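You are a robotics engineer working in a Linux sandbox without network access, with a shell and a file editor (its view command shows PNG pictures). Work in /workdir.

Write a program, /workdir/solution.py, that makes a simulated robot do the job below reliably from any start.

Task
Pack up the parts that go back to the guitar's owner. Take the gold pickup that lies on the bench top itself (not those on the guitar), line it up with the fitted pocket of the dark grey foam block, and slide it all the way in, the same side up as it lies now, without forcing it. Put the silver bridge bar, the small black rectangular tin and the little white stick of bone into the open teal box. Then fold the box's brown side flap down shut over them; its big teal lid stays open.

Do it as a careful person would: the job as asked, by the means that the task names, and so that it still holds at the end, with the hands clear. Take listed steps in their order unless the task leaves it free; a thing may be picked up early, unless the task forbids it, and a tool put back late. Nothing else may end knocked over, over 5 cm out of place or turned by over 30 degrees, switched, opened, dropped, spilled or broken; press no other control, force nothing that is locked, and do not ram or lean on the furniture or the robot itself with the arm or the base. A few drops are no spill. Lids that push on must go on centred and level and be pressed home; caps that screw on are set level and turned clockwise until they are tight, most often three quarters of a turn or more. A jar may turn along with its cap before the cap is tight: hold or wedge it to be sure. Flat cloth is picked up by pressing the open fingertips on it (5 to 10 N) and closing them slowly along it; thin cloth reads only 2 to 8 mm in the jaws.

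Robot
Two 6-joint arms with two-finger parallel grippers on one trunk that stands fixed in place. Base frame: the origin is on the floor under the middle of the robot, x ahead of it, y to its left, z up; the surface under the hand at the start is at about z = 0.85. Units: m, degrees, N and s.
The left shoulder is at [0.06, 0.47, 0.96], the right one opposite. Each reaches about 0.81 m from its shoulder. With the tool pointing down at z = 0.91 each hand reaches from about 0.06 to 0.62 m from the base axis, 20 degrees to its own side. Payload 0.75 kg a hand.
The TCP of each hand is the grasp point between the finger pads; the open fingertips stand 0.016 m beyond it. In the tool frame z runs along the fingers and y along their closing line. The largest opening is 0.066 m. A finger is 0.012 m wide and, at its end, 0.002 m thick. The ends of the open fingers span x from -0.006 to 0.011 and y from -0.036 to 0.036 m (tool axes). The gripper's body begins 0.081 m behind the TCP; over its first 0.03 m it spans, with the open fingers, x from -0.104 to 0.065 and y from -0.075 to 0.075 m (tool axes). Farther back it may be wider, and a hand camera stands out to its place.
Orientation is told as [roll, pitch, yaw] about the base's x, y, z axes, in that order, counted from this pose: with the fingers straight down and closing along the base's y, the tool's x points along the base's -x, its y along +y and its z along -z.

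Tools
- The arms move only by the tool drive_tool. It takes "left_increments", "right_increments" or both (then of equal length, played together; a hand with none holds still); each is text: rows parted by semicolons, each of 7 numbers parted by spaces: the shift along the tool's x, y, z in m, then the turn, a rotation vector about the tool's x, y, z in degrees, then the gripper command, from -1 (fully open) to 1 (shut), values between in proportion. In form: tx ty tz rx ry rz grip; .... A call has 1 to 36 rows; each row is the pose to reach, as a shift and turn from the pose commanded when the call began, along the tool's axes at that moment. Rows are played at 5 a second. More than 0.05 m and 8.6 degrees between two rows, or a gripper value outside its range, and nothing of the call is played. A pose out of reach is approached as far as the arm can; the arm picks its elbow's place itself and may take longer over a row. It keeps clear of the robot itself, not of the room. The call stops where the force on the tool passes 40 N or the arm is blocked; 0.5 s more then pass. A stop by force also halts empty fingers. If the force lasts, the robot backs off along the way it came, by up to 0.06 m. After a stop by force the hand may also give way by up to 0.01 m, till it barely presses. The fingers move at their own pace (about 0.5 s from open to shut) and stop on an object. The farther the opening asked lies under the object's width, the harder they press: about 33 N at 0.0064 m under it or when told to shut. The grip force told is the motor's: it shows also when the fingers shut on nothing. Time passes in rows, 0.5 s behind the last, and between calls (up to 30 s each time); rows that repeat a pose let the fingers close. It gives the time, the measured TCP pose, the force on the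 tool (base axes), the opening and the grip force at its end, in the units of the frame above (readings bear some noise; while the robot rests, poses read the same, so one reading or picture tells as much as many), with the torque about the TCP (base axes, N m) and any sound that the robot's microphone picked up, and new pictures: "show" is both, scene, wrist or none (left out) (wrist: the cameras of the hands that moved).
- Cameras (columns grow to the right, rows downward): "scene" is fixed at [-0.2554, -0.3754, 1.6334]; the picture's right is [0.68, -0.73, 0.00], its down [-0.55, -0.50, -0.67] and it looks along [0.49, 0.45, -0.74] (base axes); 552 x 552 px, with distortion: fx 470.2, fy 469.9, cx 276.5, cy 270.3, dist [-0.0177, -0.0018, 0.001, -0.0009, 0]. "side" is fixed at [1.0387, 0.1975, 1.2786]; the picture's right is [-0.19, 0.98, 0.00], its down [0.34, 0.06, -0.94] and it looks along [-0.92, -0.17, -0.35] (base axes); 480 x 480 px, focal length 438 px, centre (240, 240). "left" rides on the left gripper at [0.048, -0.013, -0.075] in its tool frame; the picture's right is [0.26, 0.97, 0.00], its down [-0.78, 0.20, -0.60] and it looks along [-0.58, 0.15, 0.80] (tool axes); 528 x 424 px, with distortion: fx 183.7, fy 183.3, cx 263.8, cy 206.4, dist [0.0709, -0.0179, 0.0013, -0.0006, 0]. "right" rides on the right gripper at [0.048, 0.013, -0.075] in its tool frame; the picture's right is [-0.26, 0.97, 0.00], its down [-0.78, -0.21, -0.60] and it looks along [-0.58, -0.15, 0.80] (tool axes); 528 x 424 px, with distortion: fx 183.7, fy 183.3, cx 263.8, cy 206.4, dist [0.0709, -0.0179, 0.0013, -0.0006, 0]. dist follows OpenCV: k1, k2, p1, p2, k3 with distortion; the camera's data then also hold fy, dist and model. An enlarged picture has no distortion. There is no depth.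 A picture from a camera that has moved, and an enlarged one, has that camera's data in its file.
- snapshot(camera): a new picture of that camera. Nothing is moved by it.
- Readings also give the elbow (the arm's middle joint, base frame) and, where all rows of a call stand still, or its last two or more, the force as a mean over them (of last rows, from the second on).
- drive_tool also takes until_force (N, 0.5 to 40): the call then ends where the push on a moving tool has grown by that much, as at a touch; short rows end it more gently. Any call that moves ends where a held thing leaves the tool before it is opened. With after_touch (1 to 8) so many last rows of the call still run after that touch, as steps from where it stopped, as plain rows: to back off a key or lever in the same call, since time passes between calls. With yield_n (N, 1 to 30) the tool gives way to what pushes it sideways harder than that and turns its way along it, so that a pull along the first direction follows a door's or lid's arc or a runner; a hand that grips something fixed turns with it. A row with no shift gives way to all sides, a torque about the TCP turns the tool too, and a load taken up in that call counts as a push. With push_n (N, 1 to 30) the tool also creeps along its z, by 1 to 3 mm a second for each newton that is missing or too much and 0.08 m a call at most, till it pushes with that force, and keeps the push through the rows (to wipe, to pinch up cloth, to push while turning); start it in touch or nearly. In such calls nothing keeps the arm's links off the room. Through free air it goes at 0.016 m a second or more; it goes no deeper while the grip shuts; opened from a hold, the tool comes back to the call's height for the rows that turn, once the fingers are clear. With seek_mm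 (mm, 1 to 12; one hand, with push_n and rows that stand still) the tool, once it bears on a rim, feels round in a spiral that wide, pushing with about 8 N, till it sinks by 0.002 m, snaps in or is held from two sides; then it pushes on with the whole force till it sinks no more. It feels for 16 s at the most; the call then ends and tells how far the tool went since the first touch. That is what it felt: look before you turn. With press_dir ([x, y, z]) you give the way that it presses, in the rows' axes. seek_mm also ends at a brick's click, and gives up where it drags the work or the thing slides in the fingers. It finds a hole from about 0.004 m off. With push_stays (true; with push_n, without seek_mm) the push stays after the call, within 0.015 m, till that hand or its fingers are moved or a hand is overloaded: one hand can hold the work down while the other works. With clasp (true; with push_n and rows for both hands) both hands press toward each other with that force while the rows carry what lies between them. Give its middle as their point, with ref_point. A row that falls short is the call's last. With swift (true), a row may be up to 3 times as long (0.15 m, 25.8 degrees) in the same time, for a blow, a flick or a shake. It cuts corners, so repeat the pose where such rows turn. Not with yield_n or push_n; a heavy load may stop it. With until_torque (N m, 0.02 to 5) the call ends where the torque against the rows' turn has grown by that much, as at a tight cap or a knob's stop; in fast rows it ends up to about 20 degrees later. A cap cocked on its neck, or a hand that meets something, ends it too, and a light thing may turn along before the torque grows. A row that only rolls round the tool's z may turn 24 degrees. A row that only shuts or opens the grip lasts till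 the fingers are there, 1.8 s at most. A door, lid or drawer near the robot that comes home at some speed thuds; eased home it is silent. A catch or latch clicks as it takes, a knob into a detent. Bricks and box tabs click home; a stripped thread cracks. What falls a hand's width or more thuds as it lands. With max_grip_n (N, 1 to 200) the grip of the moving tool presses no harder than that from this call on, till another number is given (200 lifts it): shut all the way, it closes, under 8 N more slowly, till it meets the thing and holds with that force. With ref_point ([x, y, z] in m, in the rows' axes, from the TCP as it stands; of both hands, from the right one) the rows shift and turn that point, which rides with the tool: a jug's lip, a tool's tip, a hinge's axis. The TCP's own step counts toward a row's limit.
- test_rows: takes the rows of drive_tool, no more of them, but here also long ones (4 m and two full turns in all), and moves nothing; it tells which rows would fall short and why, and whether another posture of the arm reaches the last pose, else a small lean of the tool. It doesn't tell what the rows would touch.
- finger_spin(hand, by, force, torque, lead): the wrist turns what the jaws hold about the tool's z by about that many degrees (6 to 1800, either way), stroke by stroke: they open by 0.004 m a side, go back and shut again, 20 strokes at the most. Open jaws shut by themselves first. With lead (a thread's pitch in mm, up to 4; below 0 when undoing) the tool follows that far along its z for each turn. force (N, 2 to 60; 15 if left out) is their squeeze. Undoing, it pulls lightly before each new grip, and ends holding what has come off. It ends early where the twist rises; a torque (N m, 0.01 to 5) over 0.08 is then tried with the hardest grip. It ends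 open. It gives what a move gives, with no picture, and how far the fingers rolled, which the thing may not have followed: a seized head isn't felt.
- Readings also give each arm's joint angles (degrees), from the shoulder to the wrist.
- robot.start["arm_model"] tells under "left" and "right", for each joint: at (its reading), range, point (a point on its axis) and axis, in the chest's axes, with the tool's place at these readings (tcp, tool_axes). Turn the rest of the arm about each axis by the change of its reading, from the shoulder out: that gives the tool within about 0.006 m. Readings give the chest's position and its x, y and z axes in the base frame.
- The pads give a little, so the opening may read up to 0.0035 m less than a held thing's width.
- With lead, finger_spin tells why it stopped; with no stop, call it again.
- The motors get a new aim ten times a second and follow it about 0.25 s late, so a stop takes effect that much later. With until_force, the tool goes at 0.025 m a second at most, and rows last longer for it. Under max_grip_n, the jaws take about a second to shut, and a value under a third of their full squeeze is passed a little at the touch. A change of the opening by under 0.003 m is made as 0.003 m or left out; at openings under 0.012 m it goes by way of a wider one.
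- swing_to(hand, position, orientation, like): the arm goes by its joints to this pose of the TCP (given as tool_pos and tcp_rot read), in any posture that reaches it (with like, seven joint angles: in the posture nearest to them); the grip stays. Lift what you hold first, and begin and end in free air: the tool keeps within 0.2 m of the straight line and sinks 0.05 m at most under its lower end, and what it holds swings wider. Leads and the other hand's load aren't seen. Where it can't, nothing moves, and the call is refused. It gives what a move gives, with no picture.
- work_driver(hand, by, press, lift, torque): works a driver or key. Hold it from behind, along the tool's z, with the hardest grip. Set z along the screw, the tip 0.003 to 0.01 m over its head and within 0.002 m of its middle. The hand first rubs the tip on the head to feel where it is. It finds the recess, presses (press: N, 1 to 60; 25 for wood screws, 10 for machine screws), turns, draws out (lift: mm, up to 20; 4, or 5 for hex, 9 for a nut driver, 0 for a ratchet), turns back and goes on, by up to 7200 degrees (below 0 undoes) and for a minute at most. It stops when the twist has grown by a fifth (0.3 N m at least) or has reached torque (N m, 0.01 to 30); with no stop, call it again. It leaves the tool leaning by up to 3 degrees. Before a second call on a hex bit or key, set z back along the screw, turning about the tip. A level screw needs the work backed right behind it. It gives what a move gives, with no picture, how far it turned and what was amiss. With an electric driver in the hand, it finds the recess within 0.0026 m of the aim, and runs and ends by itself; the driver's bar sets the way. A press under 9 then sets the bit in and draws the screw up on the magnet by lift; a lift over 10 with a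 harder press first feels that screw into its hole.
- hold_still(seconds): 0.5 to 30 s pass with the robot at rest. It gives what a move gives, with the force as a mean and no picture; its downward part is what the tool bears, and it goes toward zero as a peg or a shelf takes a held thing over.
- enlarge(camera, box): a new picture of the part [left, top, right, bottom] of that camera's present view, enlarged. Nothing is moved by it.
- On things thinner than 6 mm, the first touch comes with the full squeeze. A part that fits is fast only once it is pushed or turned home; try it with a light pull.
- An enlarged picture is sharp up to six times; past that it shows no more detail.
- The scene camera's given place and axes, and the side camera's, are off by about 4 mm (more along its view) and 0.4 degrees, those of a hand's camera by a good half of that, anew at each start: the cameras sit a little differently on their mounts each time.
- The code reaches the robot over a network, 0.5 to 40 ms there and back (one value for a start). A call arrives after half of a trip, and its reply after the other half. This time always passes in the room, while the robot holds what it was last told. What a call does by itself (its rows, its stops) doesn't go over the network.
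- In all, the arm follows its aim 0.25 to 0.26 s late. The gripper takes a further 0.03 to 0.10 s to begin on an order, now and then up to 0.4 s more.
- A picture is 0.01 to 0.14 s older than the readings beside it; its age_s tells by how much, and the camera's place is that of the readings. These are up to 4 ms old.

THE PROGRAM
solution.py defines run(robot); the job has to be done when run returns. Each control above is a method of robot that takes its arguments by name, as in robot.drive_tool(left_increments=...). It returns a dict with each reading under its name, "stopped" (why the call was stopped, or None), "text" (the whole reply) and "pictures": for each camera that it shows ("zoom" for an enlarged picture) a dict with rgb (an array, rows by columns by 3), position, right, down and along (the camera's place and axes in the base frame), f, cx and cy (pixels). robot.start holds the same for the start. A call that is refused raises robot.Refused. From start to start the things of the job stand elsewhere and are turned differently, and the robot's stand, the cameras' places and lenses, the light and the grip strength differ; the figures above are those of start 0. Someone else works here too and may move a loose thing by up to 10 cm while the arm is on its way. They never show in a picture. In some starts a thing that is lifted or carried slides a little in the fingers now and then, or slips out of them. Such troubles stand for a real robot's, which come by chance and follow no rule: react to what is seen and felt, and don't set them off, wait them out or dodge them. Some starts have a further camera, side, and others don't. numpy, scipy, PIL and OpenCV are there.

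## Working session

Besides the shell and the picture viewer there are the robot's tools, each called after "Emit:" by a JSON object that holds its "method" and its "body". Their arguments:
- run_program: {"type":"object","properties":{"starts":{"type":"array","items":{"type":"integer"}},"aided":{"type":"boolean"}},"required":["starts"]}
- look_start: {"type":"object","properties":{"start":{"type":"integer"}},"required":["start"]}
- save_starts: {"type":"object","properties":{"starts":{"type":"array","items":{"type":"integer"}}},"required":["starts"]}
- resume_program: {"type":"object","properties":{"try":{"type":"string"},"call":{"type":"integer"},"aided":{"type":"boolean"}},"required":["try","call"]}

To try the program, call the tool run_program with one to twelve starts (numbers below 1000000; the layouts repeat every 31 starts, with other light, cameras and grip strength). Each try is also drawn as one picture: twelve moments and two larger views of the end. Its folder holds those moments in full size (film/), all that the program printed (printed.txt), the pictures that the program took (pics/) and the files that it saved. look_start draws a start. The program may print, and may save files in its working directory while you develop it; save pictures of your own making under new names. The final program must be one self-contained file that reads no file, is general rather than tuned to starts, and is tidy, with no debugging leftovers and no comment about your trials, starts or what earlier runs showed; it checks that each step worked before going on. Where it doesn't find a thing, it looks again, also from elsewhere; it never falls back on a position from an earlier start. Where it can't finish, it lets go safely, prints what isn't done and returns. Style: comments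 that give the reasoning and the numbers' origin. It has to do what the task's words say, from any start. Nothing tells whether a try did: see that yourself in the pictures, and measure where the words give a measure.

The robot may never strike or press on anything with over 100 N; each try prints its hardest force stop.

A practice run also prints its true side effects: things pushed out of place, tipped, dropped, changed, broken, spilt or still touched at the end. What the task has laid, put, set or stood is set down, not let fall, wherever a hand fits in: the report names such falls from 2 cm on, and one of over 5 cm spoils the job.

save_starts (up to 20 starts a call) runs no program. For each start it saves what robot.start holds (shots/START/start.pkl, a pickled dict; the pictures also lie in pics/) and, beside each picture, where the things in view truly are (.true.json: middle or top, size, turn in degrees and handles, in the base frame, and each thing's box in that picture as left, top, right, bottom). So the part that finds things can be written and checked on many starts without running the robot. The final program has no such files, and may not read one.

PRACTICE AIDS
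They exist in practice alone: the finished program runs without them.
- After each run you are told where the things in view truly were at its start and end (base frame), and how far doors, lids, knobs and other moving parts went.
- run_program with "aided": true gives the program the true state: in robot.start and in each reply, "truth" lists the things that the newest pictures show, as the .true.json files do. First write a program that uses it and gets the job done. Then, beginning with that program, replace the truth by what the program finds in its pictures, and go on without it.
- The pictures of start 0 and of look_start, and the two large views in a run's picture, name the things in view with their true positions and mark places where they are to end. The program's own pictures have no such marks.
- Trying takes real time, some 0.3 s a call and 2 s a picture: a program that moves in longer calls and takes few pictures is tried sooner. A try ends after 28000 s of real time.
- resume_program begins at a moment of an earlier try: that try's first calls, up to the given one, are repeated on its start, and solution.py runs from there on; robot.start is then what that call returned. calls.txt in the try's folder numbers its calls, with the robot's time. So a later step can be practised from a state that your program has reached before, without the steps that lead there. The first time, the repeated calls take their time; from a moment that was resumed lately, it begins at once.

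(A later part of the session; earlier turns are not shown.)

Emit:
{"method": "run_program", "body": {"starts": [58,64,69,70,71,75,79,81,84,88], "aided": true}}

```text
start 58: the program ran to its end; ended at 357 s after 189 calls; force stops 0; side effects: none; picture: runs/017_start58/film.png
truly, at the start (base frame, m): new neck pickup middle [0.25, 0.276, 0.865], turned -172.0 degrees; foam tray pocket top [0.346, 0.132, 0.854], turned -16.0 degrees; nickel guitar bridge middle [0.268, -0.243, 0.857], turned -26.0 degrees; pickup box top [0.311, -0.065, 0.853], turned -147.0 degrees; pick tin middle [0.436, -0.332, 0.854], turned 83.0 degrees; bone nut blank middle [0.392, -0.388, 0.854], turned 83.0 degrees; box flap middle [0.381, -0.02, 0.932], turned to 126.0 degrees (shut 0.0, open 170.0); pick tin lid middle [0.437, -0.332, 0.86], turned to -0.0 degrees (shut 0.0, open 120.0); box lid middle [0.367, -0.151, 0.974], turned to 118.2 degrees (shut 0.0, open 175.0); foam tray middle [0.346, 0.136, 0.862], turned -16.0 degrees; guitar pick middle [0.496, -0.321, 0.851], turned 40.0 degrees; pickup box middle [0.311, -0.065, 0.878], turned -147.0 degrees; guitar pick middle [0.496, -0.25, 0.851], turned -80.0 degrees; soldering block middle [0.52, -0.485, 0.859], turned -90.0 degrees; guitar pick middle [0.592, -0.379, 0.853], turned 110.0 degrees; alcohol pad dish middle [0.615, -0.29, 0.858], turned -90.0 degrees
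truly, at the end (base frame, m): new neck pickup middle [0.343, 0.131, 0.869], turned 164.0 degrees; foam tray pocket top [0.343, 0.131, 0.854], turned -16.0 degrees; nickel guitar bridge middle [0.34, -0.052, 0.86], turned -57.0 degrees; pickup box top [0.31, -0.063, 0.853], turned -147.0 degrees; pick tin middle [0.318, -0.094, 0.857], turned -147.0 degrees; bone nut blank middle [0.296, -0.061, 0.857], turned -147.0 degrees; box flap middle [0.339, -0.044, 0.907], turned to -0.0 degrees (shut 0.0, open 170.0); soldering block middle [0.52, -0.485, 0.859], turned -90.0 degrees; box lid middle [0.366, -0.149, 0.974], turned to 118.5 degrees (shut 0.0, open 175.0); guitar pick middle [0.496, -0.321, 0.851], turned 40.0 degrees; brass wool tip cleaner middle [0.55, -0.67, 0.863], turned -90.0 degrees; guitar pick middle [0.496, -0.25, 0.851], turned -80.0 degrees; gold control knob middle [0.535, 0.28, 0.857], turned -90.0 degrees; guitar pick middle [0.592, -0.379, 0.853], turned 110.0 degrees; foam tray middle [0.343, 0.135, 0.862], turned -16.0 degrees; soldering iron middle [0.619, -0.57, 0.898], turned 180.0 degrees
truly, parts that move: box flap turns from 0 (shut) to 170 (open) degrees: 126 at the start, -0 to 126 on the way, -0 at the end; pick tin lid turns from 0 (shut) to 120 (open) degrees: -0 at the start, -0 to -0 on the way, -0 at the end; box lid turns from 0 (shut) to 175 (open) degrees: 118.2 at the start, 118.2 to 118.5 on the way, 118.5 at the end; neck tone pot shaft turns from 0 (shut) to 300 (open) degrees: 95 at the start, 95 to 95 on the way, 95 at the end; vibrato arm turns from 0 (shut) to 130 (open) degrees: 0 at the start, 0 to 0 on the way, 0 at the end

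start 64: the program ran to its end; ended at 324 s after 201 calls; force stops 0; side effects: none; picture: runs/017_start64/film.png
truly, at the start (base frame, m): new neck pickup middle [0.313, 0.28, 0.865], turned -53.0 degrees; foam tray pocket top [0.348, 0.118, 0.854], turned -128.0 degrees; nickel guitar bridge middle [0.334, -0.249, 0.857], turned -88.0 degrees; pickup box top [0.341, -0.05, 0.853], turned 90.0 degrees; pick tin middle [0.489, -0.204, 0.854], turned -25.0 degrees; bone nut blank middle [0.345, -0.325, 0.854], turned 21.0 degrees; box flap middle [0.342, -0.133, 0.932], turned to 126.0 degrees (shut 0.0, open 170.0); box lid middle [0.239, -0.051, 0.974], turned to 118.2 degrees (shut 0.0, open 175.0); pickup box middle [0.341, -0.05, 0.878], turned 90.0 degrees; foam tray middle [0.351, 0.117, 0.862], turned -128.0 degrees; pick tin lid middle [0.489, -0.205, 0.86], turned to -0.0 degrees (shut 0.0, open 120.0); guitar pick middle [0.546, -0.25, 0.851], turned -80.0 degrees; guitar pick middle [0.546, -0.321, 0.851], turned 40.0 degrees; gold control knob middle [0.552, -0.065, 0.857], turned -90.0 degrees; alcohol pad dish middle [0.665, -0.29, 0.858], turned -90.0 degrees; guitar pick middle [0.642, -0.38, 0.853], turned 110.0 degrees
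truly, at the end (base frame, m): new neck pickup middle [0.348, 0.12, 0.869], turned -128.0 degrees; foam tray pocket top [0.347, 0.12, 0.854], turned -128.0 degrees; nickel guitar bridge middle [0.348, -0.021, 0.86], turned 1.0 degrees; pickup box top [0.342, -0.048, 0.853], turned 91.0 degrees; pick tin middle [0.363, -0.068, 0.857], turned 92.0 degrees; bone nut blank middle [0.323, -0.062, 0.857], turned 93.0 degrees; box flap middle [0.343, -0.082, 0.907], turned to -0.0 degrees (shut 0.0, open 170.0); felt oil dauber middle [0.56, 0.43, 0.877], turned -55.0 degrees; soldering block middle [0.57, -0.485, 0.859], turned -90.0 degrees; felt polishing block middle [0.575, 0.515, 0.864], turned -114.0 degrees; guitar pick middle [0.546, -0.321, 0.851], turned 40.0 degrees; oil pad tin middle [0.58, 0.61, 0.856], turned -90.0 degrees
truly, parts that move: box flap turns from 0 (shut) to 170 (open) degrees: 126 at the start, -0 to 126 on the way, -0 at the end; box lid turns from 0 (shut) to 175 (open) degrees: 118.2 at the start, 118.2 to 118.4 on the way, 118.4 at the end; pick tin lid turns from 0 (shut) to 120 (open) degrees: -0 at the start, -0 to 0.2 on the way, -0 at the end; neck tone pot shaft turns from 0 (shut) to 300 (open) degrees: 95 at the start, 95 to 95 on the way, 95 at the end; vibrato arm turns from 0 (shut) to 130 (open) degrees: 0 at the start, 0 to 0 on the way, 0 at the end

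start 69: the program ran to its end; ended at 286 s after 165 calls; force stops 0; side effects: none; picture: runs/017_start69/film.png
truly, at the start (base frame, m): new neck pickup middle [0.405, 0.253, 0.865], turned 32.0 degrees; foam tray pocket top [0.41, 0.122, 0.854], turned 156.0 degrees; nickel guitar bridge middle [0.423, -0.329, 0.857], turned 44.0 degrees; pickup box top [0.413, -0.083, 0.853], turned 64.0 degrees; pick tin middle [0.44, -0.212, 0.854], turned -13.0 degrees; bone nut blank middle [0.506, -0.445, 0.854], turned 14.0 degrees; box flap middle [0.377, -0.157, 0.932], turned to 126.0 degrees (shut 0.0, open 170.0); box lid middle [0.321, -0.037, 0.974], turned to 118.2 degrees (shut 0.0, open 175.0); foam tray middle [0.41, 0.118, 0.862], turned 156.0 degrees; pickup box middle [0.413, -0.083, 0.878], turned 64.0 degrees; pick tin lid middle [0.44, -0.213, 0.86], turned to -0.0 degrees (shut 0.0, open 120.0); guitar pick middle [0.546, -0.3, 0.851], turned -80.0 degrees; guitar pick middle [0.546, -0.371, 0.851], turned 40.0 degrees; gold control knob middle [0.548, 0.122, 0.857], turned -90.0 degrees; gold control knob middle [0.552, -0.115, 0.857], turned -90.0 degrees; gold control knob middle [0.57, 0.16, 0.857], turned -90.0 degrees
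truly, at the end (base frame, m): new neck pickup middle [0.41, 0.125, 0.869], turned 157.0 degrees; foam tray pocket top [0.41, 0.125, 0.854], turned 156.0 degrees; nickel guitar bridge middle [0.435, -0.055, 0.86], turned -25.0 degrees; pickup box top [0.417, -0.075, 0.853], turned 65.0 degrees; pick tin middle [0.432, -0.107, 0.857], turned -110.0 degrees; bone nut blank middle [0.402, -0.083, 0.857], turned 66.0 degrees; box flap middle [0.403, -0.106, 0.907], turned to -0.0 degrees (shut 0.0, open 170.0); felt oil dauber middle [0.56, 0.38, 0.877], turned -55.0 degrees; felt polishing block middle [0.575, 0.465, 0.864], turned -114.0 degrees; soldering block middle [0.57, -0.535, 0.859], turned -90.0 degrees; guitar pick middle [0.546, -0.371, 0.851], turned 40.0 degrees; oil pad tin middle [0.58, 0.56, 0.856], turned -90.0 degrees; guitar pick middle [0.546, -0.3, 0.851], turned -80.0 degrees; gold guitar bridge middle [0.555, 0.695, 0.857], turned -76.0 degrees
truly, parts that move: box flap turns from 0 (shut) to 170 (open) degrees: 126 at the start, -0 to 128.6 on the way, -0 at the end; box lid turns from 0 (shut) to 175 (open) degrees: 118.2 at the start, 118.2 to 118.8 on the way, 118.8 at the end; pick tin lid turns from 0 (shut) to 120 (open) degrees: -0 at the start, -0 to -0 on the way, -0 at the end; neck tone pot shaft turns from 0 (shut) to 300 (open) degrees: 95 at the start, 95 to 95 on the way, 95 at the end; vibrato arm turns from 0 (shut) to 130 (open) degrees: 0 at the start, 0 to 0 on the way, 0 at the end

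start 70: the program ran to its end; ended at 448 s after 269 calls; force stops 0; side effects: none; picture: runs/017_start70/film.png
truly, at the start (base frame, m): new neck pickup middle [0.287, 0.367, 0.865], turned 84.0 degrees; foam tray pocket top [0.326, 0.236, 0.854], turned -9.0 degrees; nickel guitar bridge middle [0.423, -0.272, 0.857], turned -86.0 degrees; pickup box top [0.371, -0.01, 0.853], turned -121.0 degrees; pick tin middle [0.498, -0.36, 0.854], turned -86.0 degrees; bone nut blank middle [0.467, -0.193, 0.854], turned 35.0 degrees; box flap middle [0.412, 0.061, 0.932], turned to 126.0 degrees (shut 0.0, open 170.0); box lid middle [0.459, -0.063, 0.974], turned to 118.2 degrees (shut 0.0, open 175.0); pickup box middle [0.371, -0.01, 0.878], turned -121.0 degrees; foam tray middle [0.326, 0.24, 0.862], turned -9.0 degrees; guitar pick middle [0.546, -0.25, 0.851], turned -80.0 degrees; gold control knob middle [0.552, -0.065, 0.857], turned -90.0 degrees; pick tin lid middle [0.497, -0.36, 0.86], turned to -0.0 degrees (shut 0.0, open 120.0); guitar pick middle [0.546, -0.321, 0.851], turned 40.0 degrees; gold control knob middle [0.548, 0.172, 0.857], turned -90.0 degrees; gold control knob middle [0.57, 0.21, 0.857], turned -90.0 degrees
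truly, at the end (base frame, m): new neck pickup middle [0.326, 0.239, 0.877], turned -9.0 degrees; foam tray pocket top [0.326, 0.236, 0.854], turned -9.0 degrees; nickel guitar bridge middle [0.381, 0.01, 0.86], turned 151.0 degrees; pick tin middle [0.378, -0.045, 0.857], turned -120.0 degrees; bone nut blank middle [0.339, -0.025, 0.857], turned -121.0 degrees; box flap middle [0.386, 0.013, 0.907], turned to -0.0 degrees (shut 0.0, open 170.0); foam tray middle [0.326, 0.24, 0.862], turned -9.0 degrees; felt oil dauber middle [0.56, 0.43, 0.877], turned -55.0 degrees; felt polishing block middle [0.575, 0.515, 0.864], turned -114.0 degrees; soldering block middle [0.57, -0.485, 0.859], turned -90.0 degrees; oil pad tin middle [0.58, 0.61, 0.856], turned -90.0 degrees; guitar pick middle [0.546, -0.321, 0.851], turned 40.0 degrees
truly, parts that move: box flap turns from 0 (shut) to 170 (open) degrees: 126 at the start, -0 to 126 on the way, -0 at the end; box lid turns from 0 (shut) to 175 (open) degrees: 118.2 at the start, 118.2 to 118.3 on the way, 118.3 at the end; pick tin lid turns from 0 (shut) to 120 (open) degrees: -0 at the start, -0 to -0 on the way, -0 at the end; neck tone pot shaft turns from 0 (shut) to 300 (open) degrees: 95 at the start, 95 to 95 on the way, 95 at the end; meter key slides from 0 (shut) to 2 (open) mm: -0 at the start, -0 to -0 on the way, -0 at the end

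start 71: the program ran to its end; ended at 315 s after 197 calls; force stops 0; side effects: none; picture: runs/017_start71/film.png
truly, at the start (base frame, m): new neck pickup middle [0.332, 0.492, 0.865], turned 155.0 degrees; foam tray pocket top [0.351, 0.154, 0.854], turned -115.0 degrees; nickel guitar bridge middle [0.32, -0.202, 0.857], turned -166.0 degrees; pickup box top [0.282, -0.062, 0.853], turned -160.0 degrees; pick tin middle [0.434, -0.188, 0.854], turned -166.0 degrees; bone nut blank middle [0.411, -0.254, 0.854], turned -121.0 degrees; box flap middle [0.359, -0.034, 0.932], turned to 126.0 degrees (shut 0.0, open 170.0); box lid middle [0.316, -0.158, 0.974], turned to 118.2 degrees (shut 0.0, open 175.0); pickup box middle [0.282, -0.062, 0.878], turned -160.0 degrees; foam tray middle [0.355, 0.153, 0.862], turned -115.0 degrees; pick tin lid middle [0.434, -0.188, 0.86], turned to -0.0 degrees (shut 0.0, open 120.0); guitar pick middle [0.496, -0.2, 0.851], turned -80.0 degrees; guitar pick middle [0.496, -0.271, 0.851], turned 40.0 degrees; gold control knob middle [0.502, -0.015, 0.857], turned -90.0 degrees; gold control knob middle [0.498, 0.222, 0.857], turned -90.0 degrees; gold control knob middle [0.52, 0.26, 0.857], turned -90.0 degrees
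truly, at the end (base frame, m): new neck pickup middle [0.354, 0.155, 0.869], turned 66.0 degrees; foam tray pocket top [0.353, 0.155, 0.854], turned -115.0 degrees; nickel guitar bridge middle [0.314, -0.038, 0.86], turned 111.0 degrees; pickup box top [0.282, -0.063, 0.853], turned -160.0 degrees; pick tin middle [0.409, -0.092, 0.854], turned -165.0 degrees; bone nut blank middle [0.265, -0.046, 0.857], turned -160.0 degrees; box flap middle [0.359, -0.034, 0.932], turned to 126.1 degrees (shut 0.0, open 170.0); felt oil dauber middle [0.51, 0.48, 0.877], turned -55.0 degrees; box lid middle [0.317, -0.159, 0.974], turned to 118.2 degrees (shut 0.0, open 175.0); soldering block middle [0.52, -0.435, 0.859], turned -90.0 degrees; felt polishing block middle [0.525, 0.565, 0.864], turned -114.0 degrees; brass wool tip cleaner middle [0.55, -0.62, 0.863], turned -90.0 degrees; guitar pick middle [0.496, -0.271, 0.851], turned 40.0 degrees; gold control knob middle [0.535, 0.33, 0.857], turned -90.0 degrees; foam tray middle [0.357, 0.154, 0.862], turned -115.0 degrees; gold control knob middle [0.52, 0.26, 0.857], turned -90.0 degrees
truly, parts that move: box flap turns from 0 (shut) to 170 (open) degrees: 126 at the start, 126 to 126.1 on the way, 126.1 at the end; box lid turns from 0 (shut) to 175 (open) degrees: 118.2 at the start, 118.2 to 118.3 on the way, 118.2 at the end; pick tin lid turns from 0 (shut) to 120 (open) degrees: -0 at the start, -0 to -0 on the way, -0 at the end; neck tone pot shaft turns from 0 (shut) to 300 (open) degrees: 95 at the start, 95 to 95 on the way, 95 at the end; bridge tone pot shaft turns from 0 (shut) to 300 (open) degrees: 205 at the start, 205 to 205 on the way, 205 at the end; vibrato arm turns from 0 (shut) to 130 (open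) degrees: 0 at the start, 0 to 0 on the way, 0 at the end

start 75: the program ran to its end; ended at 431 s after 290 calls; force stops 1, the hardest at 40 N; side effects: none; picture: runs/017_start75/film.png
truly, at the start (base frame, m): new neck pickup middle [0.43, 0.276, 0.865], turned -119.0 degrees; foam tray pocket top [0.423, 0.048, 0.854], turned 112.0 degrees; nickel guitar bridge middle [0.447, -0.222, 0.857], turned 132.0 degrees; pickup box top [0.326, -0.129, 0.853], turned -172.0 degrees; pick tin middle [0.468, -0.414, 0.854], turned -2.0 degrees; bone nut blank middle [0.449, -0.325, 0.854], turned -39.0 degrees; box flap middle [0.408, -0.117, 0.932], turned to 126.0 degrees (shut 0.0, open 170.0); box lid middle [0.341, -0.231, 0.974], turned to 118.2 degrees (shut 0.0, open 175.0); gold guitar bridge middle [0.555, 0.695, 0.857], turned -76.0 degrees; pickup box middle [0.326, -0.129, 0.878], turned -172.0 degrees; oil pad tin middle [0.58, 0.56, 0.856], turned -90.0 degrees; mixing cup middle [0.56, 0.79, 0.867], turned -90.0 degrees; felt polishing block middle [0.575, 0.465, 0.864], turned -114.0 degrees; felt oil dauber middle [0.56, 0.38, 0.877], turned -55.0 degrees; water bottle middle [0.62, 0.88, 0.949], turned -90.0 degrees; meter key middle [0.692, 0.458, 0.875], slid to -0.0 (shut 0.0, open 0.002)
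truly, at the end (base frame, m): new neck pickup middle [0.421, 0.05, 0.869], turned -68.0 degrees; foam tray pocket top [0.421, 0.049, 0.854], turned 112.0 degrees; nickel guitar bridge middle [0.354, -0.12, 0.859], turned -82.0 degrees; pickup box top [0.326, -0.129, 0.853], turned -172.0 degrees; pick tin middle [0.321, -0.156, 0.857], turned -171.0 degrees; bone nut blank middle [0.449, -0.325, 0.854], turned -39.0 degrees; box flap middle [0.408, -0.117, 0.932], turned to 126.0 degrees (shut 0.0, open 170.0); box lid middle [0.341, -0.231, 0.974], turned to 118.2 degrees (shut 0.0, open 175.0); soldering block middle [0.57, -0.535, 0.859], turned -90.0 degrees; felt oil dauber middle [0.56, 0.38, 0.877], turned -55.0 degrees; felt polishing block middle [0.575, 0.465, 0.864], turned -114.0 degrees; guitar pick middle [0.546, -0.371, 0.851], turned 40.0 degrees; oil pad tin middle [0.58, 0.56, 0.856], turned -90.0 degrees; pick tin lid middle [0.32, -0.155, 0.863], turned to -0.0 degrees (shut 0.0, open 120.0); guitar pick middle [0.546, -0.3, 0.851], turned -80.0 degrees; gold guitar bridge middle [0.555, 0.695, 0.857], turned -76.0 degrees
truly, parts that move: box flap turns from 0 (shut) to 170 (open) degrees: 126 at the start, 126 to 126 on the way, 126 at the end; box lid turns from 0 (shut) to 175 (open) degrees: 118.2 at the start, 118.2 to 118.2 on the way, 118.2 at the end; meter key slides from 0 (shut) to 2 (open) mm: -0 at the start, -0 to -0 on the way, -0 at the end; pick tin lid turns from 0 (shut) to 120 (open) degrees: -0 at the start, -0 to 0.2 on the way, -0 at the end; vibrato arm turns from 0 (shut) to 130 (open) degrees: 0 at the start, 0 to 0 on the way, 0 at the end; vibrato rocker turns from -2 (shut) to 12 (open) degrees: -0 at the start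, -0 to -0 on the way, -0 at the end; bridge tone pot shaft turns from 0 (shut) to 300 (open) degrees: 205 at the start, 205 to 205 on the way, 205 at the end

start 79: the program ran to its end; ended at 323 s after 193 calls; force stops 0; side effects: none; picture: runs/017_start79/film.png
truly, at the start (base frame, m): new neck pickup middle [0.455, 0.395, 0.865], turned -90.0 degrees; foam tray pocket top [0.427, 0.187, 0.854], turned 50.0 degrees; nickel guitar bridge middle [0.412, -0.152, 0.857], turned -66.0 degrees; pickup box top [0.467, -0.02, 0.853], turned -90.0 degrees; pick tin middle [0.481, -0.193, 0.854], turned -44.0 degrees; bone nut blank middle [0.415, -0.26, 0.854], turned -1.0 degrees; box flap middle [0.466, 0.063, 0.932], turned to 126.0 degrees (shut 0.0, open 170.0); foam tray middle [0.424, 0.188, 0.862], turned 50.0 degrees; pickup box middle [0.467, -0.02, 0.878], turned -90.0 degrees; pick tin lid middle [0.481, -0.193, 0.86], turned to -0.0 degrees (shut 0.0, open 120.0); gold control knob middle [0.548, 0.222, 0.857], turned -90.0 degrees; box lid middle [0.569, -0.02, 0.974], turned to 118.2 degrees (shut 0.0, open 175.0); gold control knob middle [0.57, 0.26, 0.857], turned -90.0 degrees; gold control knob middle [0.552, -0.015, 0.857], turned -90.0 degrees; guitar pick middle [0.546, -0.2, 0.851], turned -80.0 degrees; gold control knob middle [0.585, 0.33, 0.857], turned -90.0 degrees
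truly, at the end (base frame, m): new neck pickup middle [0.427, 0.19, 0.869], turned -130.0 degrees; foam tray pocket top [0.427, 0.189, 0.854], turned 50.0 degrees; nickel guitar bridge middle [0.464, 0.007, 0.86], turned 0.0 degrees; pick tin middle [0.496, -0.036, 0.857], turned -90.0 degrees; bone nut blank middle [0.456, -0.032, 0.857], turned -90.0 degrees; box flap middle [0.467, 0.012, 0.907], turned to -0.0 degrees (shut 0.0, open 170.0); felt oil dauber middle [0.56, 0.48, 0.877], turned -55.0 degrees; soldering block middle [0.57, -0.435, 0.859], turned -90.0 degrees; felt polishing block middle [0.575, 0.565, 0.864], turned -114.0 degrees; foam tray middle [0.424, 0.19, 0.862], turned 50.0 degrees; brass wool tip cleaner middle [0.6, -0.62, 0.863], turned -90.0 degrees; guitar pick middle [0.546, -0.271, 0.851], turned 40.0 degrees; oil pad tin middle [0.58, 0.66, 0.856], turned -90.0 degrees
truly, parts that move: box flap turns from 0 (shut) to 170 (open) degrees: 126 at the start, -0 to 126 on the way, -0 at the end; pick tin lid turns from 0 (shut) to 120 (open) degrees: -0 at the start, -0 to -0 on the way, -0 at the end; box lid turns from 0 (shut) to 175 (open) degrees: 118.2 at the start, 118.2 to 118.4 on the way, 118.4 at the end; neck tone pot shaft turns from 0 (shut) to 300 (open) degrees: 95 at the start, 95 to 95 on the way, 95 at the end; vibrato arm turns from 0 (shut) to 130 (open) degrees: 0 at the start, 0 to 0 on the way, 0 at the end

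start 81: the program ran to its end; ended at 372 s after 225 calls; force stops 0; side effects: none; picture: runs/017_start81/film.png
truly, at the start (base frame, m): new neck pickup middle [0.412, 0.344, 0.865], turned -13.0 degrees; foam tray pocket top [0.402, 0.202, 0.854], turned -87.0 degrees; nickel guitar bridge middle [0.274, -0.201, 0.857], turned 9.0 degrees; pickup box top [0.321, 0.012, 0.853], turned -163.0 degrees; pick tin middle [0.419, -0.233, 0.854], turned -110.0 degrees; bone nut blank middle [0.358, -0.331, 0.854], turned 55.0 degrees; box flap middle [0.4, 0.037, 0.932], turned to 126.0 degrees (shut 0.0, open 170.0); box lid middle [0.352, -0.086, 0.974], turned to 118.2 degrees (shut 0.0, open 175.0); pickup box middle [0.321, 0.012, 0.878], turned -163.0 degrees; pick tin lid middle [0.418, -0.233, 0.86], turned to -0.0 degrees (shut 0.0, open 120.0); foam tray middle [0.406, 0.203, 0.862], turned -87.0 degrees; guitar pick middle [0.496, -0.2, 0.851], turned -80.0 degrees; gold control knob middle [0.502, -0.015, 0.857], turned -90.0 degrees; guitar pick middle [0.496, -0.271, 0.851], turned 40.0 degrees; gold control knob middle [0.498, 0.222, 0.857], turned -90.0 degrees; gold control knob middle [0.52, 0.26, 0.857], turned -90.0 degrees
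truly, at the end (base frame, m): new neck pickup middle [0.379, 0.267, 0.865], turned 4.0 degrees; foam tray pocket top [0.401, 0.185, 0.854], turned -81.0 degrees; nickel guitar bridge middle [0.355, 0.018, 0.86], turned -71.0 degrees; pickup box top [0.32, 0.012, 0.853], turned -163.0 degrees; pick tin middle [0.316, -0.012, 0.857], turned 17.0 degrees; bone nut blank middle [0.305, 0.036, 0.857], turned -162.0 degrees; box flap middle [0.353, 0.022, 0.907], turned to -0.0 degrees (shut 0.0, open 170.0); felt oil dauber middle [0.51, 0.48, 0.877], turned -55.0 degrees; felt polishing block middle [0.525, 0.565, 0.864], turned -114.0 degrees; soldering block middle [0.52, -0.435, 0.859], turned -90.0 degrees; brass wool tip cleaner middle [0.55, -0.62, 0.863], turned -90.0 degrees; gold control knob middle [0.535, 0.33, 0.857], turned -90.0 degrees; foam tray middle [0.404, 0.186, 0.862], turned -81.0 degrees; guitar pick middle [0.496, -0.271, 0.851], turned 40.0 degrees; gold control knob middle [0.52, 0.26, 0.857], turned -90.0 degrees; copper earth claw middle [0.495, -0.755, 0.854], turned -65.0 degrees
truly, parts that move: box flap turns from 0 (shut) to 170 (open) degrees: 126 at the start, -0 to 126.1 on the way, -0 at the end; box lid turns from 0 (shut) to 175 (open) degrees: 118.2 at the start, 118.2 to 118.4 on the way, 118.4 at the end; pick tin lid turns from 0 (shut) to 120 (open) degrees: -0 at the start, -0 to -0 on the way, -0 at the end; neck tone pot shaft turns from 0 (shut) to 300 (open) degrees: 95 at the start, 95 to 95 on the way, 95 at the end; bridge tone pot shaft turns from 0 (shut) to 300 (open) degrees: 205 at the start, 205 to 205 on the way, 205 at the end; vibrato arm turns from 0 (shut) to 130 (open) degrees: 0 at the start, 0 to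 0 on the way, 0 at the end

start 84: the program ran to its end; ended at 290 s after 175 calls; force stops 0; side effects: none; picture: runs/017_start84/film.png
truly, at the start (base frame, m): new neck pickup middle [0.348, 0.414, 0.865], turned -114.0 degrees; foam tray pocket top [0.337, 0.206, 0.854], turned -30.0 degrees; nickel guitar bridge middle [0.277, -0.128, 0.857], turned -102.0 degrees; pickup box top [0.406, 0.039, 0.853], turned -93.0 degrees; pick tin middle [0.473, -0.268, 0.854], turned 13.0 degrees; bone nut blank middle [0.362, -0.261, 0.854], turned -154.0 degrees; box flap middle [0.41, 0.122, 0.932], turned to 126.0 degrees (shut 0.0, open 170.0); foam tray middle [0.338, 0.21, 0.862], turned -30.0 degrees; pickup box middle [0.406, 0.039, 0.878], turned -93.0 degrees; box lid middle [0.508, 0.034, 0.974], turned to 118.2 degrees (shut 0.0, open 175.0); gold control knob middle [0.548, 0.222, 0.857], turned -90.0 degrees; gold control knob middle [0.57, 0.26, 0.857], turned -90.0 degrees; pick tin lid middle [0.473, -0.269, 0.86], turned to -0.0 degrees (shut 0.0, open 120.0); gold control knob middle [0.552, -0.015, 0.857], turned -90.0 degrees; gold control knob middle [0.585, 0.33, 0.857], turned -90.0 degrees; guitar pick middle [0.546, -0.2, 0.851], turned -80.0 degrees
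truly, at the end (base frame, m): new neck pickup middle [0.334, 0.204, 0.869], turned 150.0 degrees; foam tray pocket top [0.333, 0.204, 0.854], turned -30.0 degrees; nickel guitar bridge middle [0.405, 0.055, 0.86], turned -2.0 degrees; pick tin middle [0.434, 0.012, 0.857], turned 89.0 degrees; bone nut blank middle [0.393, 0.013, 0.857], turned -91.0 degrees; box flap middle [0.408, 0.068, 0.907], turned to -0.0 degrees (shut 0.0, open 170.0); felt oil dauber middle [0.56, 0.48, 0.877], turned -55.0 degrees; foam tray middle [0.334, 0.208, 0.862], turned -30.0 degrees; soldering block middle [0.57, -0.435, 0.859], turned -90.0 degrees; felt polishing block middle [0.575, 0.565, 0.864], turned -114.0 degrees; brass wool tip cleaner middle [0.6, -0.62, 0.863], turned -90.0 degrees; oil pad tin middle [0.58, 0.66, 0.856], turned -90.0 degrees; gold control knob middle [0.585, 0.33, 0.857], turned -90.0 degrees
truly, parts that move: box flap turns from 0 (shut) to 170 (open) degrees: 126 at the start, -0 to 126 on the way, -0 at the end; box lid turns from 0 (shut) to 175 (open) degrees: 118.2 at the start, 118.2 to 118.4 on the way, 118.4 at the end; pick tin lid turns from 0 (shut) to 120 (open) degrees: -0 at the start, -0 to -0 on the way, -0 at the end; neck tone pot shaft turns from 0 (shut) to 300 (open) degrees: 95 at the start, 95 to 95 on the way, 95 at the end; vibrato arm turns from 0 (shut) to 130 (open) degrees: 0 at the start, 0 to 0 on the way, 0 at the end

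start 88: the program ran to its end; ended at 327 s after 179 calls; force stops 0; side effects: none; picture: runs/017_start88/film.png
truly, at the start (base frame, m): new neck pickup middle [0.408, 0.362, 0.865], turned -57.0 degrees; foam tray pocket top [0.274, 0.154, 0.854], turned 136.0 degrees; nickel guitar bridge middle [0.295, -0.311, 0.857], turned 168.0 degrees; pickup box top [0.321, -0.127, 0.853], turned -166.0 degrees; pick tin middle [0.408, -0.271, 0.854], turned -157.0 degrees; bone nut blank middle [0.305, -0.37, 0.854], turned 63.0 degrees; box flap middle [0.401, -0.107, 0.932], turned to 126.0 degrees (shut 0.0, open 170.0); box lid middle [0.345, -0.227, 0.974], turned to 118.2 degrees (shut 0.0, open 175.0); foam tray middle [0.272, 0.151, 0.862], turned 136.0 degrees; pickup box middle [0.321, -0.127, 0.878], turned -166.0 degrees; pick tin lid middle [0.408, -0.27, 0.86], turned to -0.0 degrees (shut 0.0, open 120.0); gold control knob middle [0.498, 0.122, 0.857], turned -90.0 degrees; gold control knob middle [0.52, 0.16, 0.857], turned -90.0 degrees; gold control knob middle [0.502, -0.115, 0.857], turned -90.0 degrees; guitar pick middle [0.496, -0.3, 0.851], turned -80.0 degrees; guitar pick middle [0.496, -0.371, 0.851], turned 40.0 degrees
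truly, at the end (base frame, m): new neck pickup middle [0.274, 0.157, 0.869], turned -44.0 degrees; foam tray pocket top [0.273, 0.157, 0.854], turned 136.0 degrees; nickel guitar bridge middle [0.358, -0.121, 0.86], turned -76.0 degrees; pickup box top [0.321, -0.126, 0.853], turned -166.0 degrees; pick tin middle [0.317, -0.157, 0.857], turned -17.0 degrees; bone nut blank middle [0.316, -0.109, 0.857], turned 14.0 degrees; box flap middle [0.355, -0.117, 0.907], turned to -0.0 degrees (shut 0.0, open 170.0); box lid middle [0.346, -0.226, 0.974], turned to 118.3 degrees (shut 0.0, open 175.0); soldering block middle [0.52, -0.535, 0.859], turned -90.0 degrees; guitar pick middle [0.496, -0.371, 0.851], turned 40.0 degrees; felt oil dauber middle [0.51, 0.38, 0.877], turned -55.0 degrees; felt polishing block middle [0.525, 0.465, 0.864], turned -114.0 degrees; oil pad tin middle [0.53, 0.56, 0.856], turned -90.0 degrees; guitar pick middle [0.496, -0.3, 0.851], turned -80.0 degrees; gold guitar bridge middle [0.505, 0.695, 0.857], turned -76.0 degrees; pick tin lid middle [0.317, -0.157, 0.863], turned to -0.0 degrees (shut 0.0, open 120.0)
truly, parts that move: box flap turns from 0 (shut) to 170 (open) degrees: 126 at the start, -0 to 126 on the way, -0 at the end; box lid turns from 0 (shut) to 175 (open) degrees: 118.2 at the start, 118.2 to 118.3 on the way, 118.3 at the end; pick tin lid turns from 0 (shut) to 120 (open) degrees: -0 at the start, -0 to -0 on the way, -0 at the end; neck tone pot shaft turns from 0 (shut) to 300 (open) degrees: 95 at the start, 95 to 95 on the way, 95 at the end; bridge tone pot shaft turns from 0 (shut) to 300 (open) degrees: 205 at the start, 205 to 205 on the way, 205 at the end; meter key slides from 0 (shut) to 2 (open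) mm: -0 at the start, -0 to -0 on the way, -0 at the end; vibrato arm turns from 0 (shut) to 130 (open) degrees: 0 at the start, 0 to 0 on the way, 0 at the end
```

```bash
cd /workdir; sed -n '/== seat/,/== prepare \[.bri/p' runs/017_start70/printed.txt | cut -c1-150 | head -48
```

```text
== seat_pickup [] t 59.4 cpu 19
  [17] t59 l spot pickup 0.88 d[-0.6 -3.5 -5.5] err [-0.8 -6.4 -5.5] yaw -1.0
  [18] t63 l spot pickup 0.85 d[ 1.6 -1.4 -5. ] err [ 0.7 -7.8 -5. ] yaw -1.0
  [19] t65 l spot pickup 0.89 d[-0.3 -1.1 -5.8] err [ 0.5 -8.9 -5.8] yaw -1.1
  touch miss [-0.2  1.2  0.3] F [-0.1, -1.1, 6.7]
  grip 36.4
  [20] load 0.80 hold [ -0.5   2.6 -11.9] [  0.2  -0.1 180. ] in foam [-56.2 121.3  30.7] [ 0.5 -0.2 92. ] ([0.886, 0.916], 0)
   truth moved pickup [  43. -128.] yaw -91 [0.902, 0.946] 12
  [21] t76 l spot foam block 0.70 d[-4.  -6.2 -0.5] err [ -5.5 -12.1  -0.5] yaw -0.6
  [22] load 0.91 hold [ -0.5   2.8 -11.9] [  -0.4   -0.1 -179.9] in foam [ 5.3  9.  53.8] [ 9.9 -5.8  0.7] ([0.902, 0.946], 12)
   truth moved pickup [-5. -6.] yaw -1 [0.885, 0.929] 11
  [23] t82 l spot foam block 0.92 d[-0.1  1.3 -4.4] err [ -5.5 -10.8  -4.4] yaw -0.6
  [24] load 0.88 hold [ -0.5   2.8 -12. ] [  -0.3   -0.2 -179.9] in foam [ 1.4  0.9 37.1] [10.1 -5.6  0. ] ([0.885, 0.929], 11)
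  contact move miss [ 0.6 -0.6  1. ] F [9.2, -11.0, -3.6]
  touch miss [ 0.1  0.5 -1.1] F [0.4, -1.6, 6.8]
  [25] load 0.84 hold [ -0.3   3.  -12.1] [  -0.8    0.2 -179.9] in foam [-2.2 -2.6 18.6] [-0.6  0.2 -0.5] ([0.875, 0.904], 0)
   truth moved pickup [1. 5.] yaw 0 [0.854, 0.9] 35
  [26] t98 l spot foam block 0.80 d[ 5.3  4.8 -3.1] err [-0.2 -6.  -3.1] yaw -0.3
  [27] seated False 0.72 h 16.3 ([0.854, 0.9], 35)
Trouble: the pickup has not slid all the way in.
  [28] t100 l spot foam block 0.82 d[ 0.2 -0.  -2.8] err [ 0.  -6.  -2.8] yaw -0.3
  [29] seated False 0.72 h 17.1 ([0.854, 0.9], 35)
  [30] t100 l spot pickup 0.68 d[9.6 6.5 8.6] err [ 1.2 -9.2 12.6] yaw -0.4
Trouble: the left hand has no room to take the pickup.
  [31] sweep scene foam block err [3.  0.2 0. ] yaw 0.1
  [32] t110 l spot foam block 0.79 d[-7.1 -4.7 -5.1] err [-4.2 -4.4 -5.1] yaw -0.2
  [33] seated False 0.16 h 5.8 ([0.854, 0.9], 35)
  [34] t110 l spot pickup NONE
  [35] t115 l spot pickup 0.65 d[-0.6  0.7  0.5] err [ 0.6 -8.5 13. ] yaw -0.5
Trouble: the left hand has no room to take the pickup.
  [36] sweep scene foam block err [3.  0.2 0. ] yaw 0.1
  [37] t126 l spot foam block 0.89 d[-8.2 -6.9 -4.5] err [-5.2 -6.7 -4.5] yaw -0.9
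  [38] seated False 0.20 h 4.1 ([0.854, 0.9], 35)
  [39] t126 l spot pickup 0.61 d[-6.   2.8  9.5] err [-5.5 -5.7 22.5] yaw 10.4
Trouble: the left hand has no room to take the pickup.
  [40] sweep left foam block err [-5.1 -5.9  0. ] yaw -1.0
  [41] sweep scene foam block err [3.3 0.1 0. ] yaw 0.1
  [42] sweep left foam block err [-3.1 -6.2  0. ] yaw -0.7
  [43] sweep left foam block err [ -6.4 -47.5   0. ] yaw -0.4
  [44] t150 l spot foam block 0.92 d[ 5.9 40.3 -2.1] err [-0.5 -7.2 -2.1] yaw -0.4
  [45] seated False 0.77 h 11.3 ([0.854, 0.9], 35)
  [46] t150 l spot pickup 0.79 d[  5.5  -6.2 -13.7] err [  0.  -11.9   8.8] yaw -0.6
Trouble: the left hand has no room to take the pickup.
  [47] t155 l spot foam block 0.82 d[ 0.7  2.4 -2.1] err [ 0.2 -4.9 -2.1] yaw -0.2
  [48] seated False 0.73 h 19.7 ([0.854, 0.9], 35)
  [49] t155 l spot pickup 0.70 d[0.5 4.4 7.7] err [ 0.5 -7.5 16.5] yaw -0.3
Trouble: the left hand has no room to take the pickup.
  [50] sweep scene foam block err [3.2 0.1 0. ] yaw 0.1
```

```bash
cd /workdir && sed -n '/== seat/,/== prepare \[.bri/p' runs/017_start81/printed.txt | cut -c1-150 | head -48
```

```text
== seat_pickup [] t 65.1 cpu 21
  [17] t65 l spot pickup 0.95 d[ 0.2 -0.4  0.6] err [-0.7 -1.9  0.6] yaw -0.3
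  [18] t70 l spot pickup 0.95 d[-0.6  0.5  1.3] err [-1.3 -1.3  1.3] yaw -0.5
  [19] t72 l spot pickup 0.94 d[0.2 0.3 1.7] err [-1.1 -1.1  1.7] yaw -0.5
  touch miss [-0.6  0.1 -0.9] F [2.0, 0.6, 5.5]
  grip 36.5
   STOPPED stopped in row 5 (left hand): the held thing left the tool; the commanded pose is now the measured one
Trouble: the left arm was stopped (stopped in row 5 (left hand): the held thing left the tool; the commanded pose is now the measured one).
  grip 0.0
  [20] t87 l spot foam block 0.75 d[-0.5 -0.2  1.9] err [-1.8 -0.4  1.9] yaw -0.4
  [21] seated False 0.14 h 6.4 ([0.85, 0.879], 0)
  [22] t87 l spot pickup 0.92 d[-0.5  0.6 -0.2] err [-0.6  0.5 -0.2] yaw -0.9
  [23] t92 l spot pickup 0.97 d[-0.8 -1.3  1.3] err [-1.4 -0.7  1.3] yaw -0.3
  [24] t94 l spot pickup 0.92 d[0.1 0.2 1.6] err [-1.4 -0.5  1.6] yaw -0.3
  touch miss [-0.  -0.1 -0.7] F [0.7, -1.1, 5.7]
  grip 36.5
  [25] load 0.86 hold [ 0.2  0.2 -5.3] [  -0.3    0.4 -179.9] in foam [-142.3   15.    35. ] [  -0.    -0.1 -106.9] ([0.884, 0.914], 1)
   STOPPED stopped in row 13 (left hand): the held thing left the tool; the commanded pose is now the measured one
Trouble: the left arm was stopped (stopped in row 13 (left hand): the held thing left the tool; the commanded pose is now the measured one).
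  grip 0.0
   truth moved pickup [-31. -78.] yaw 18 [0.85, 0.879] 0
   truth moved foam block [ -1. -17.] yaw 6 None None
  [26] t109 l spot foam block 0.59 d[  3.8 -18.    1.4] err [ 3.1 -1.4  1.4] yaw -177.7
  [27] seated False 0.01 h 7.2 ([0.85, 0.879], 0)
  [28] t109 l spot pickup 0.96 d[-28.5  32.    0.1] err [-1.9 -1.4  0.1] yaw -0.2
Trouble: the left hand has no room to take the pickup.
  [29] t111 l spot foam block 0.93 d[-4.2 -0.4  2.1] err [-1.2 -1.8  2.1] yaw -0.2
  [30] seated False 0.11 h 5.2 ([0.85, 0.879], 0)
  [31] t111 l spot pickup 0.97 d[0.  0.1 0.2] err [-1.8 -1.2  0.2] yaw -0.2
Trouble: the left hand has no room to take the pickup.
  [32] t113 l spot foam block 0.95 d[ 0.3 -0.1  2.1] err [-0.9 -1.9  2.1] yaw -0.2
  [33] seated False 0.13 h 7.4 ([0.85, 0.879], 0)
  [34] t113 l spot pickup 0.97 d[ 0.4 -0.1  0.3] err [-1.4 -1.4  0.3] yaw -0.2
Trouble: the left hand has no room to take the pickup.
  [35] t114 l spot foam block 0.93 d[-0.1  0.1  2.1] err [-1.  -1.8  2.1] yaw -0.2
  [36] seated False 0.12 h 6.8 ([0.85, 0.879], 0)
  [37] t114 l spot pickup 0.97 d[-0.1  0.1  0.3] err [-1.5 -1.3  0.3] yaw -0.2
Trouble: the left hand has no room to take the pickup.
  [38] t116 l spot foam block 0.93 d[-0.1  0.1  1.9] err [-1.1 -1.7  1.9] yaw -0.2
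  [39] seated False 0.10 h 6.1 ([0.85, 0.879], 0)
  [40] t116 l spot pickup 0.97 d[-0.2  0.1  0. ] err [-1.7 -1.2  0. ] yaw -0.2
Trouble: the left hand has no room to take the pickup.
  [41] t117 l spot foam block 0.95 d[-0.   0.1  1.8] err [-1.2 -1.6  1.8] yaw -0.2
  [42] seated False 0.15 h 9.5 ([0.85, 0.879], 0)
  [43] t117 l spot pickup 0.97 d[-0.1  0.1 -0.1] err [-1.8 -1.1 -0.1] yaw -0.2
Trouble: the left hand has no room to take the pickup.
  [44] t118 l spot foam block 0.94 d[-0.1 -0.   2.1] err [-1.3 -1.6  2.1] yaw -0.2
  [45] seated False 0.13 h 1.9 ([0.85, 0.879], 0)
```

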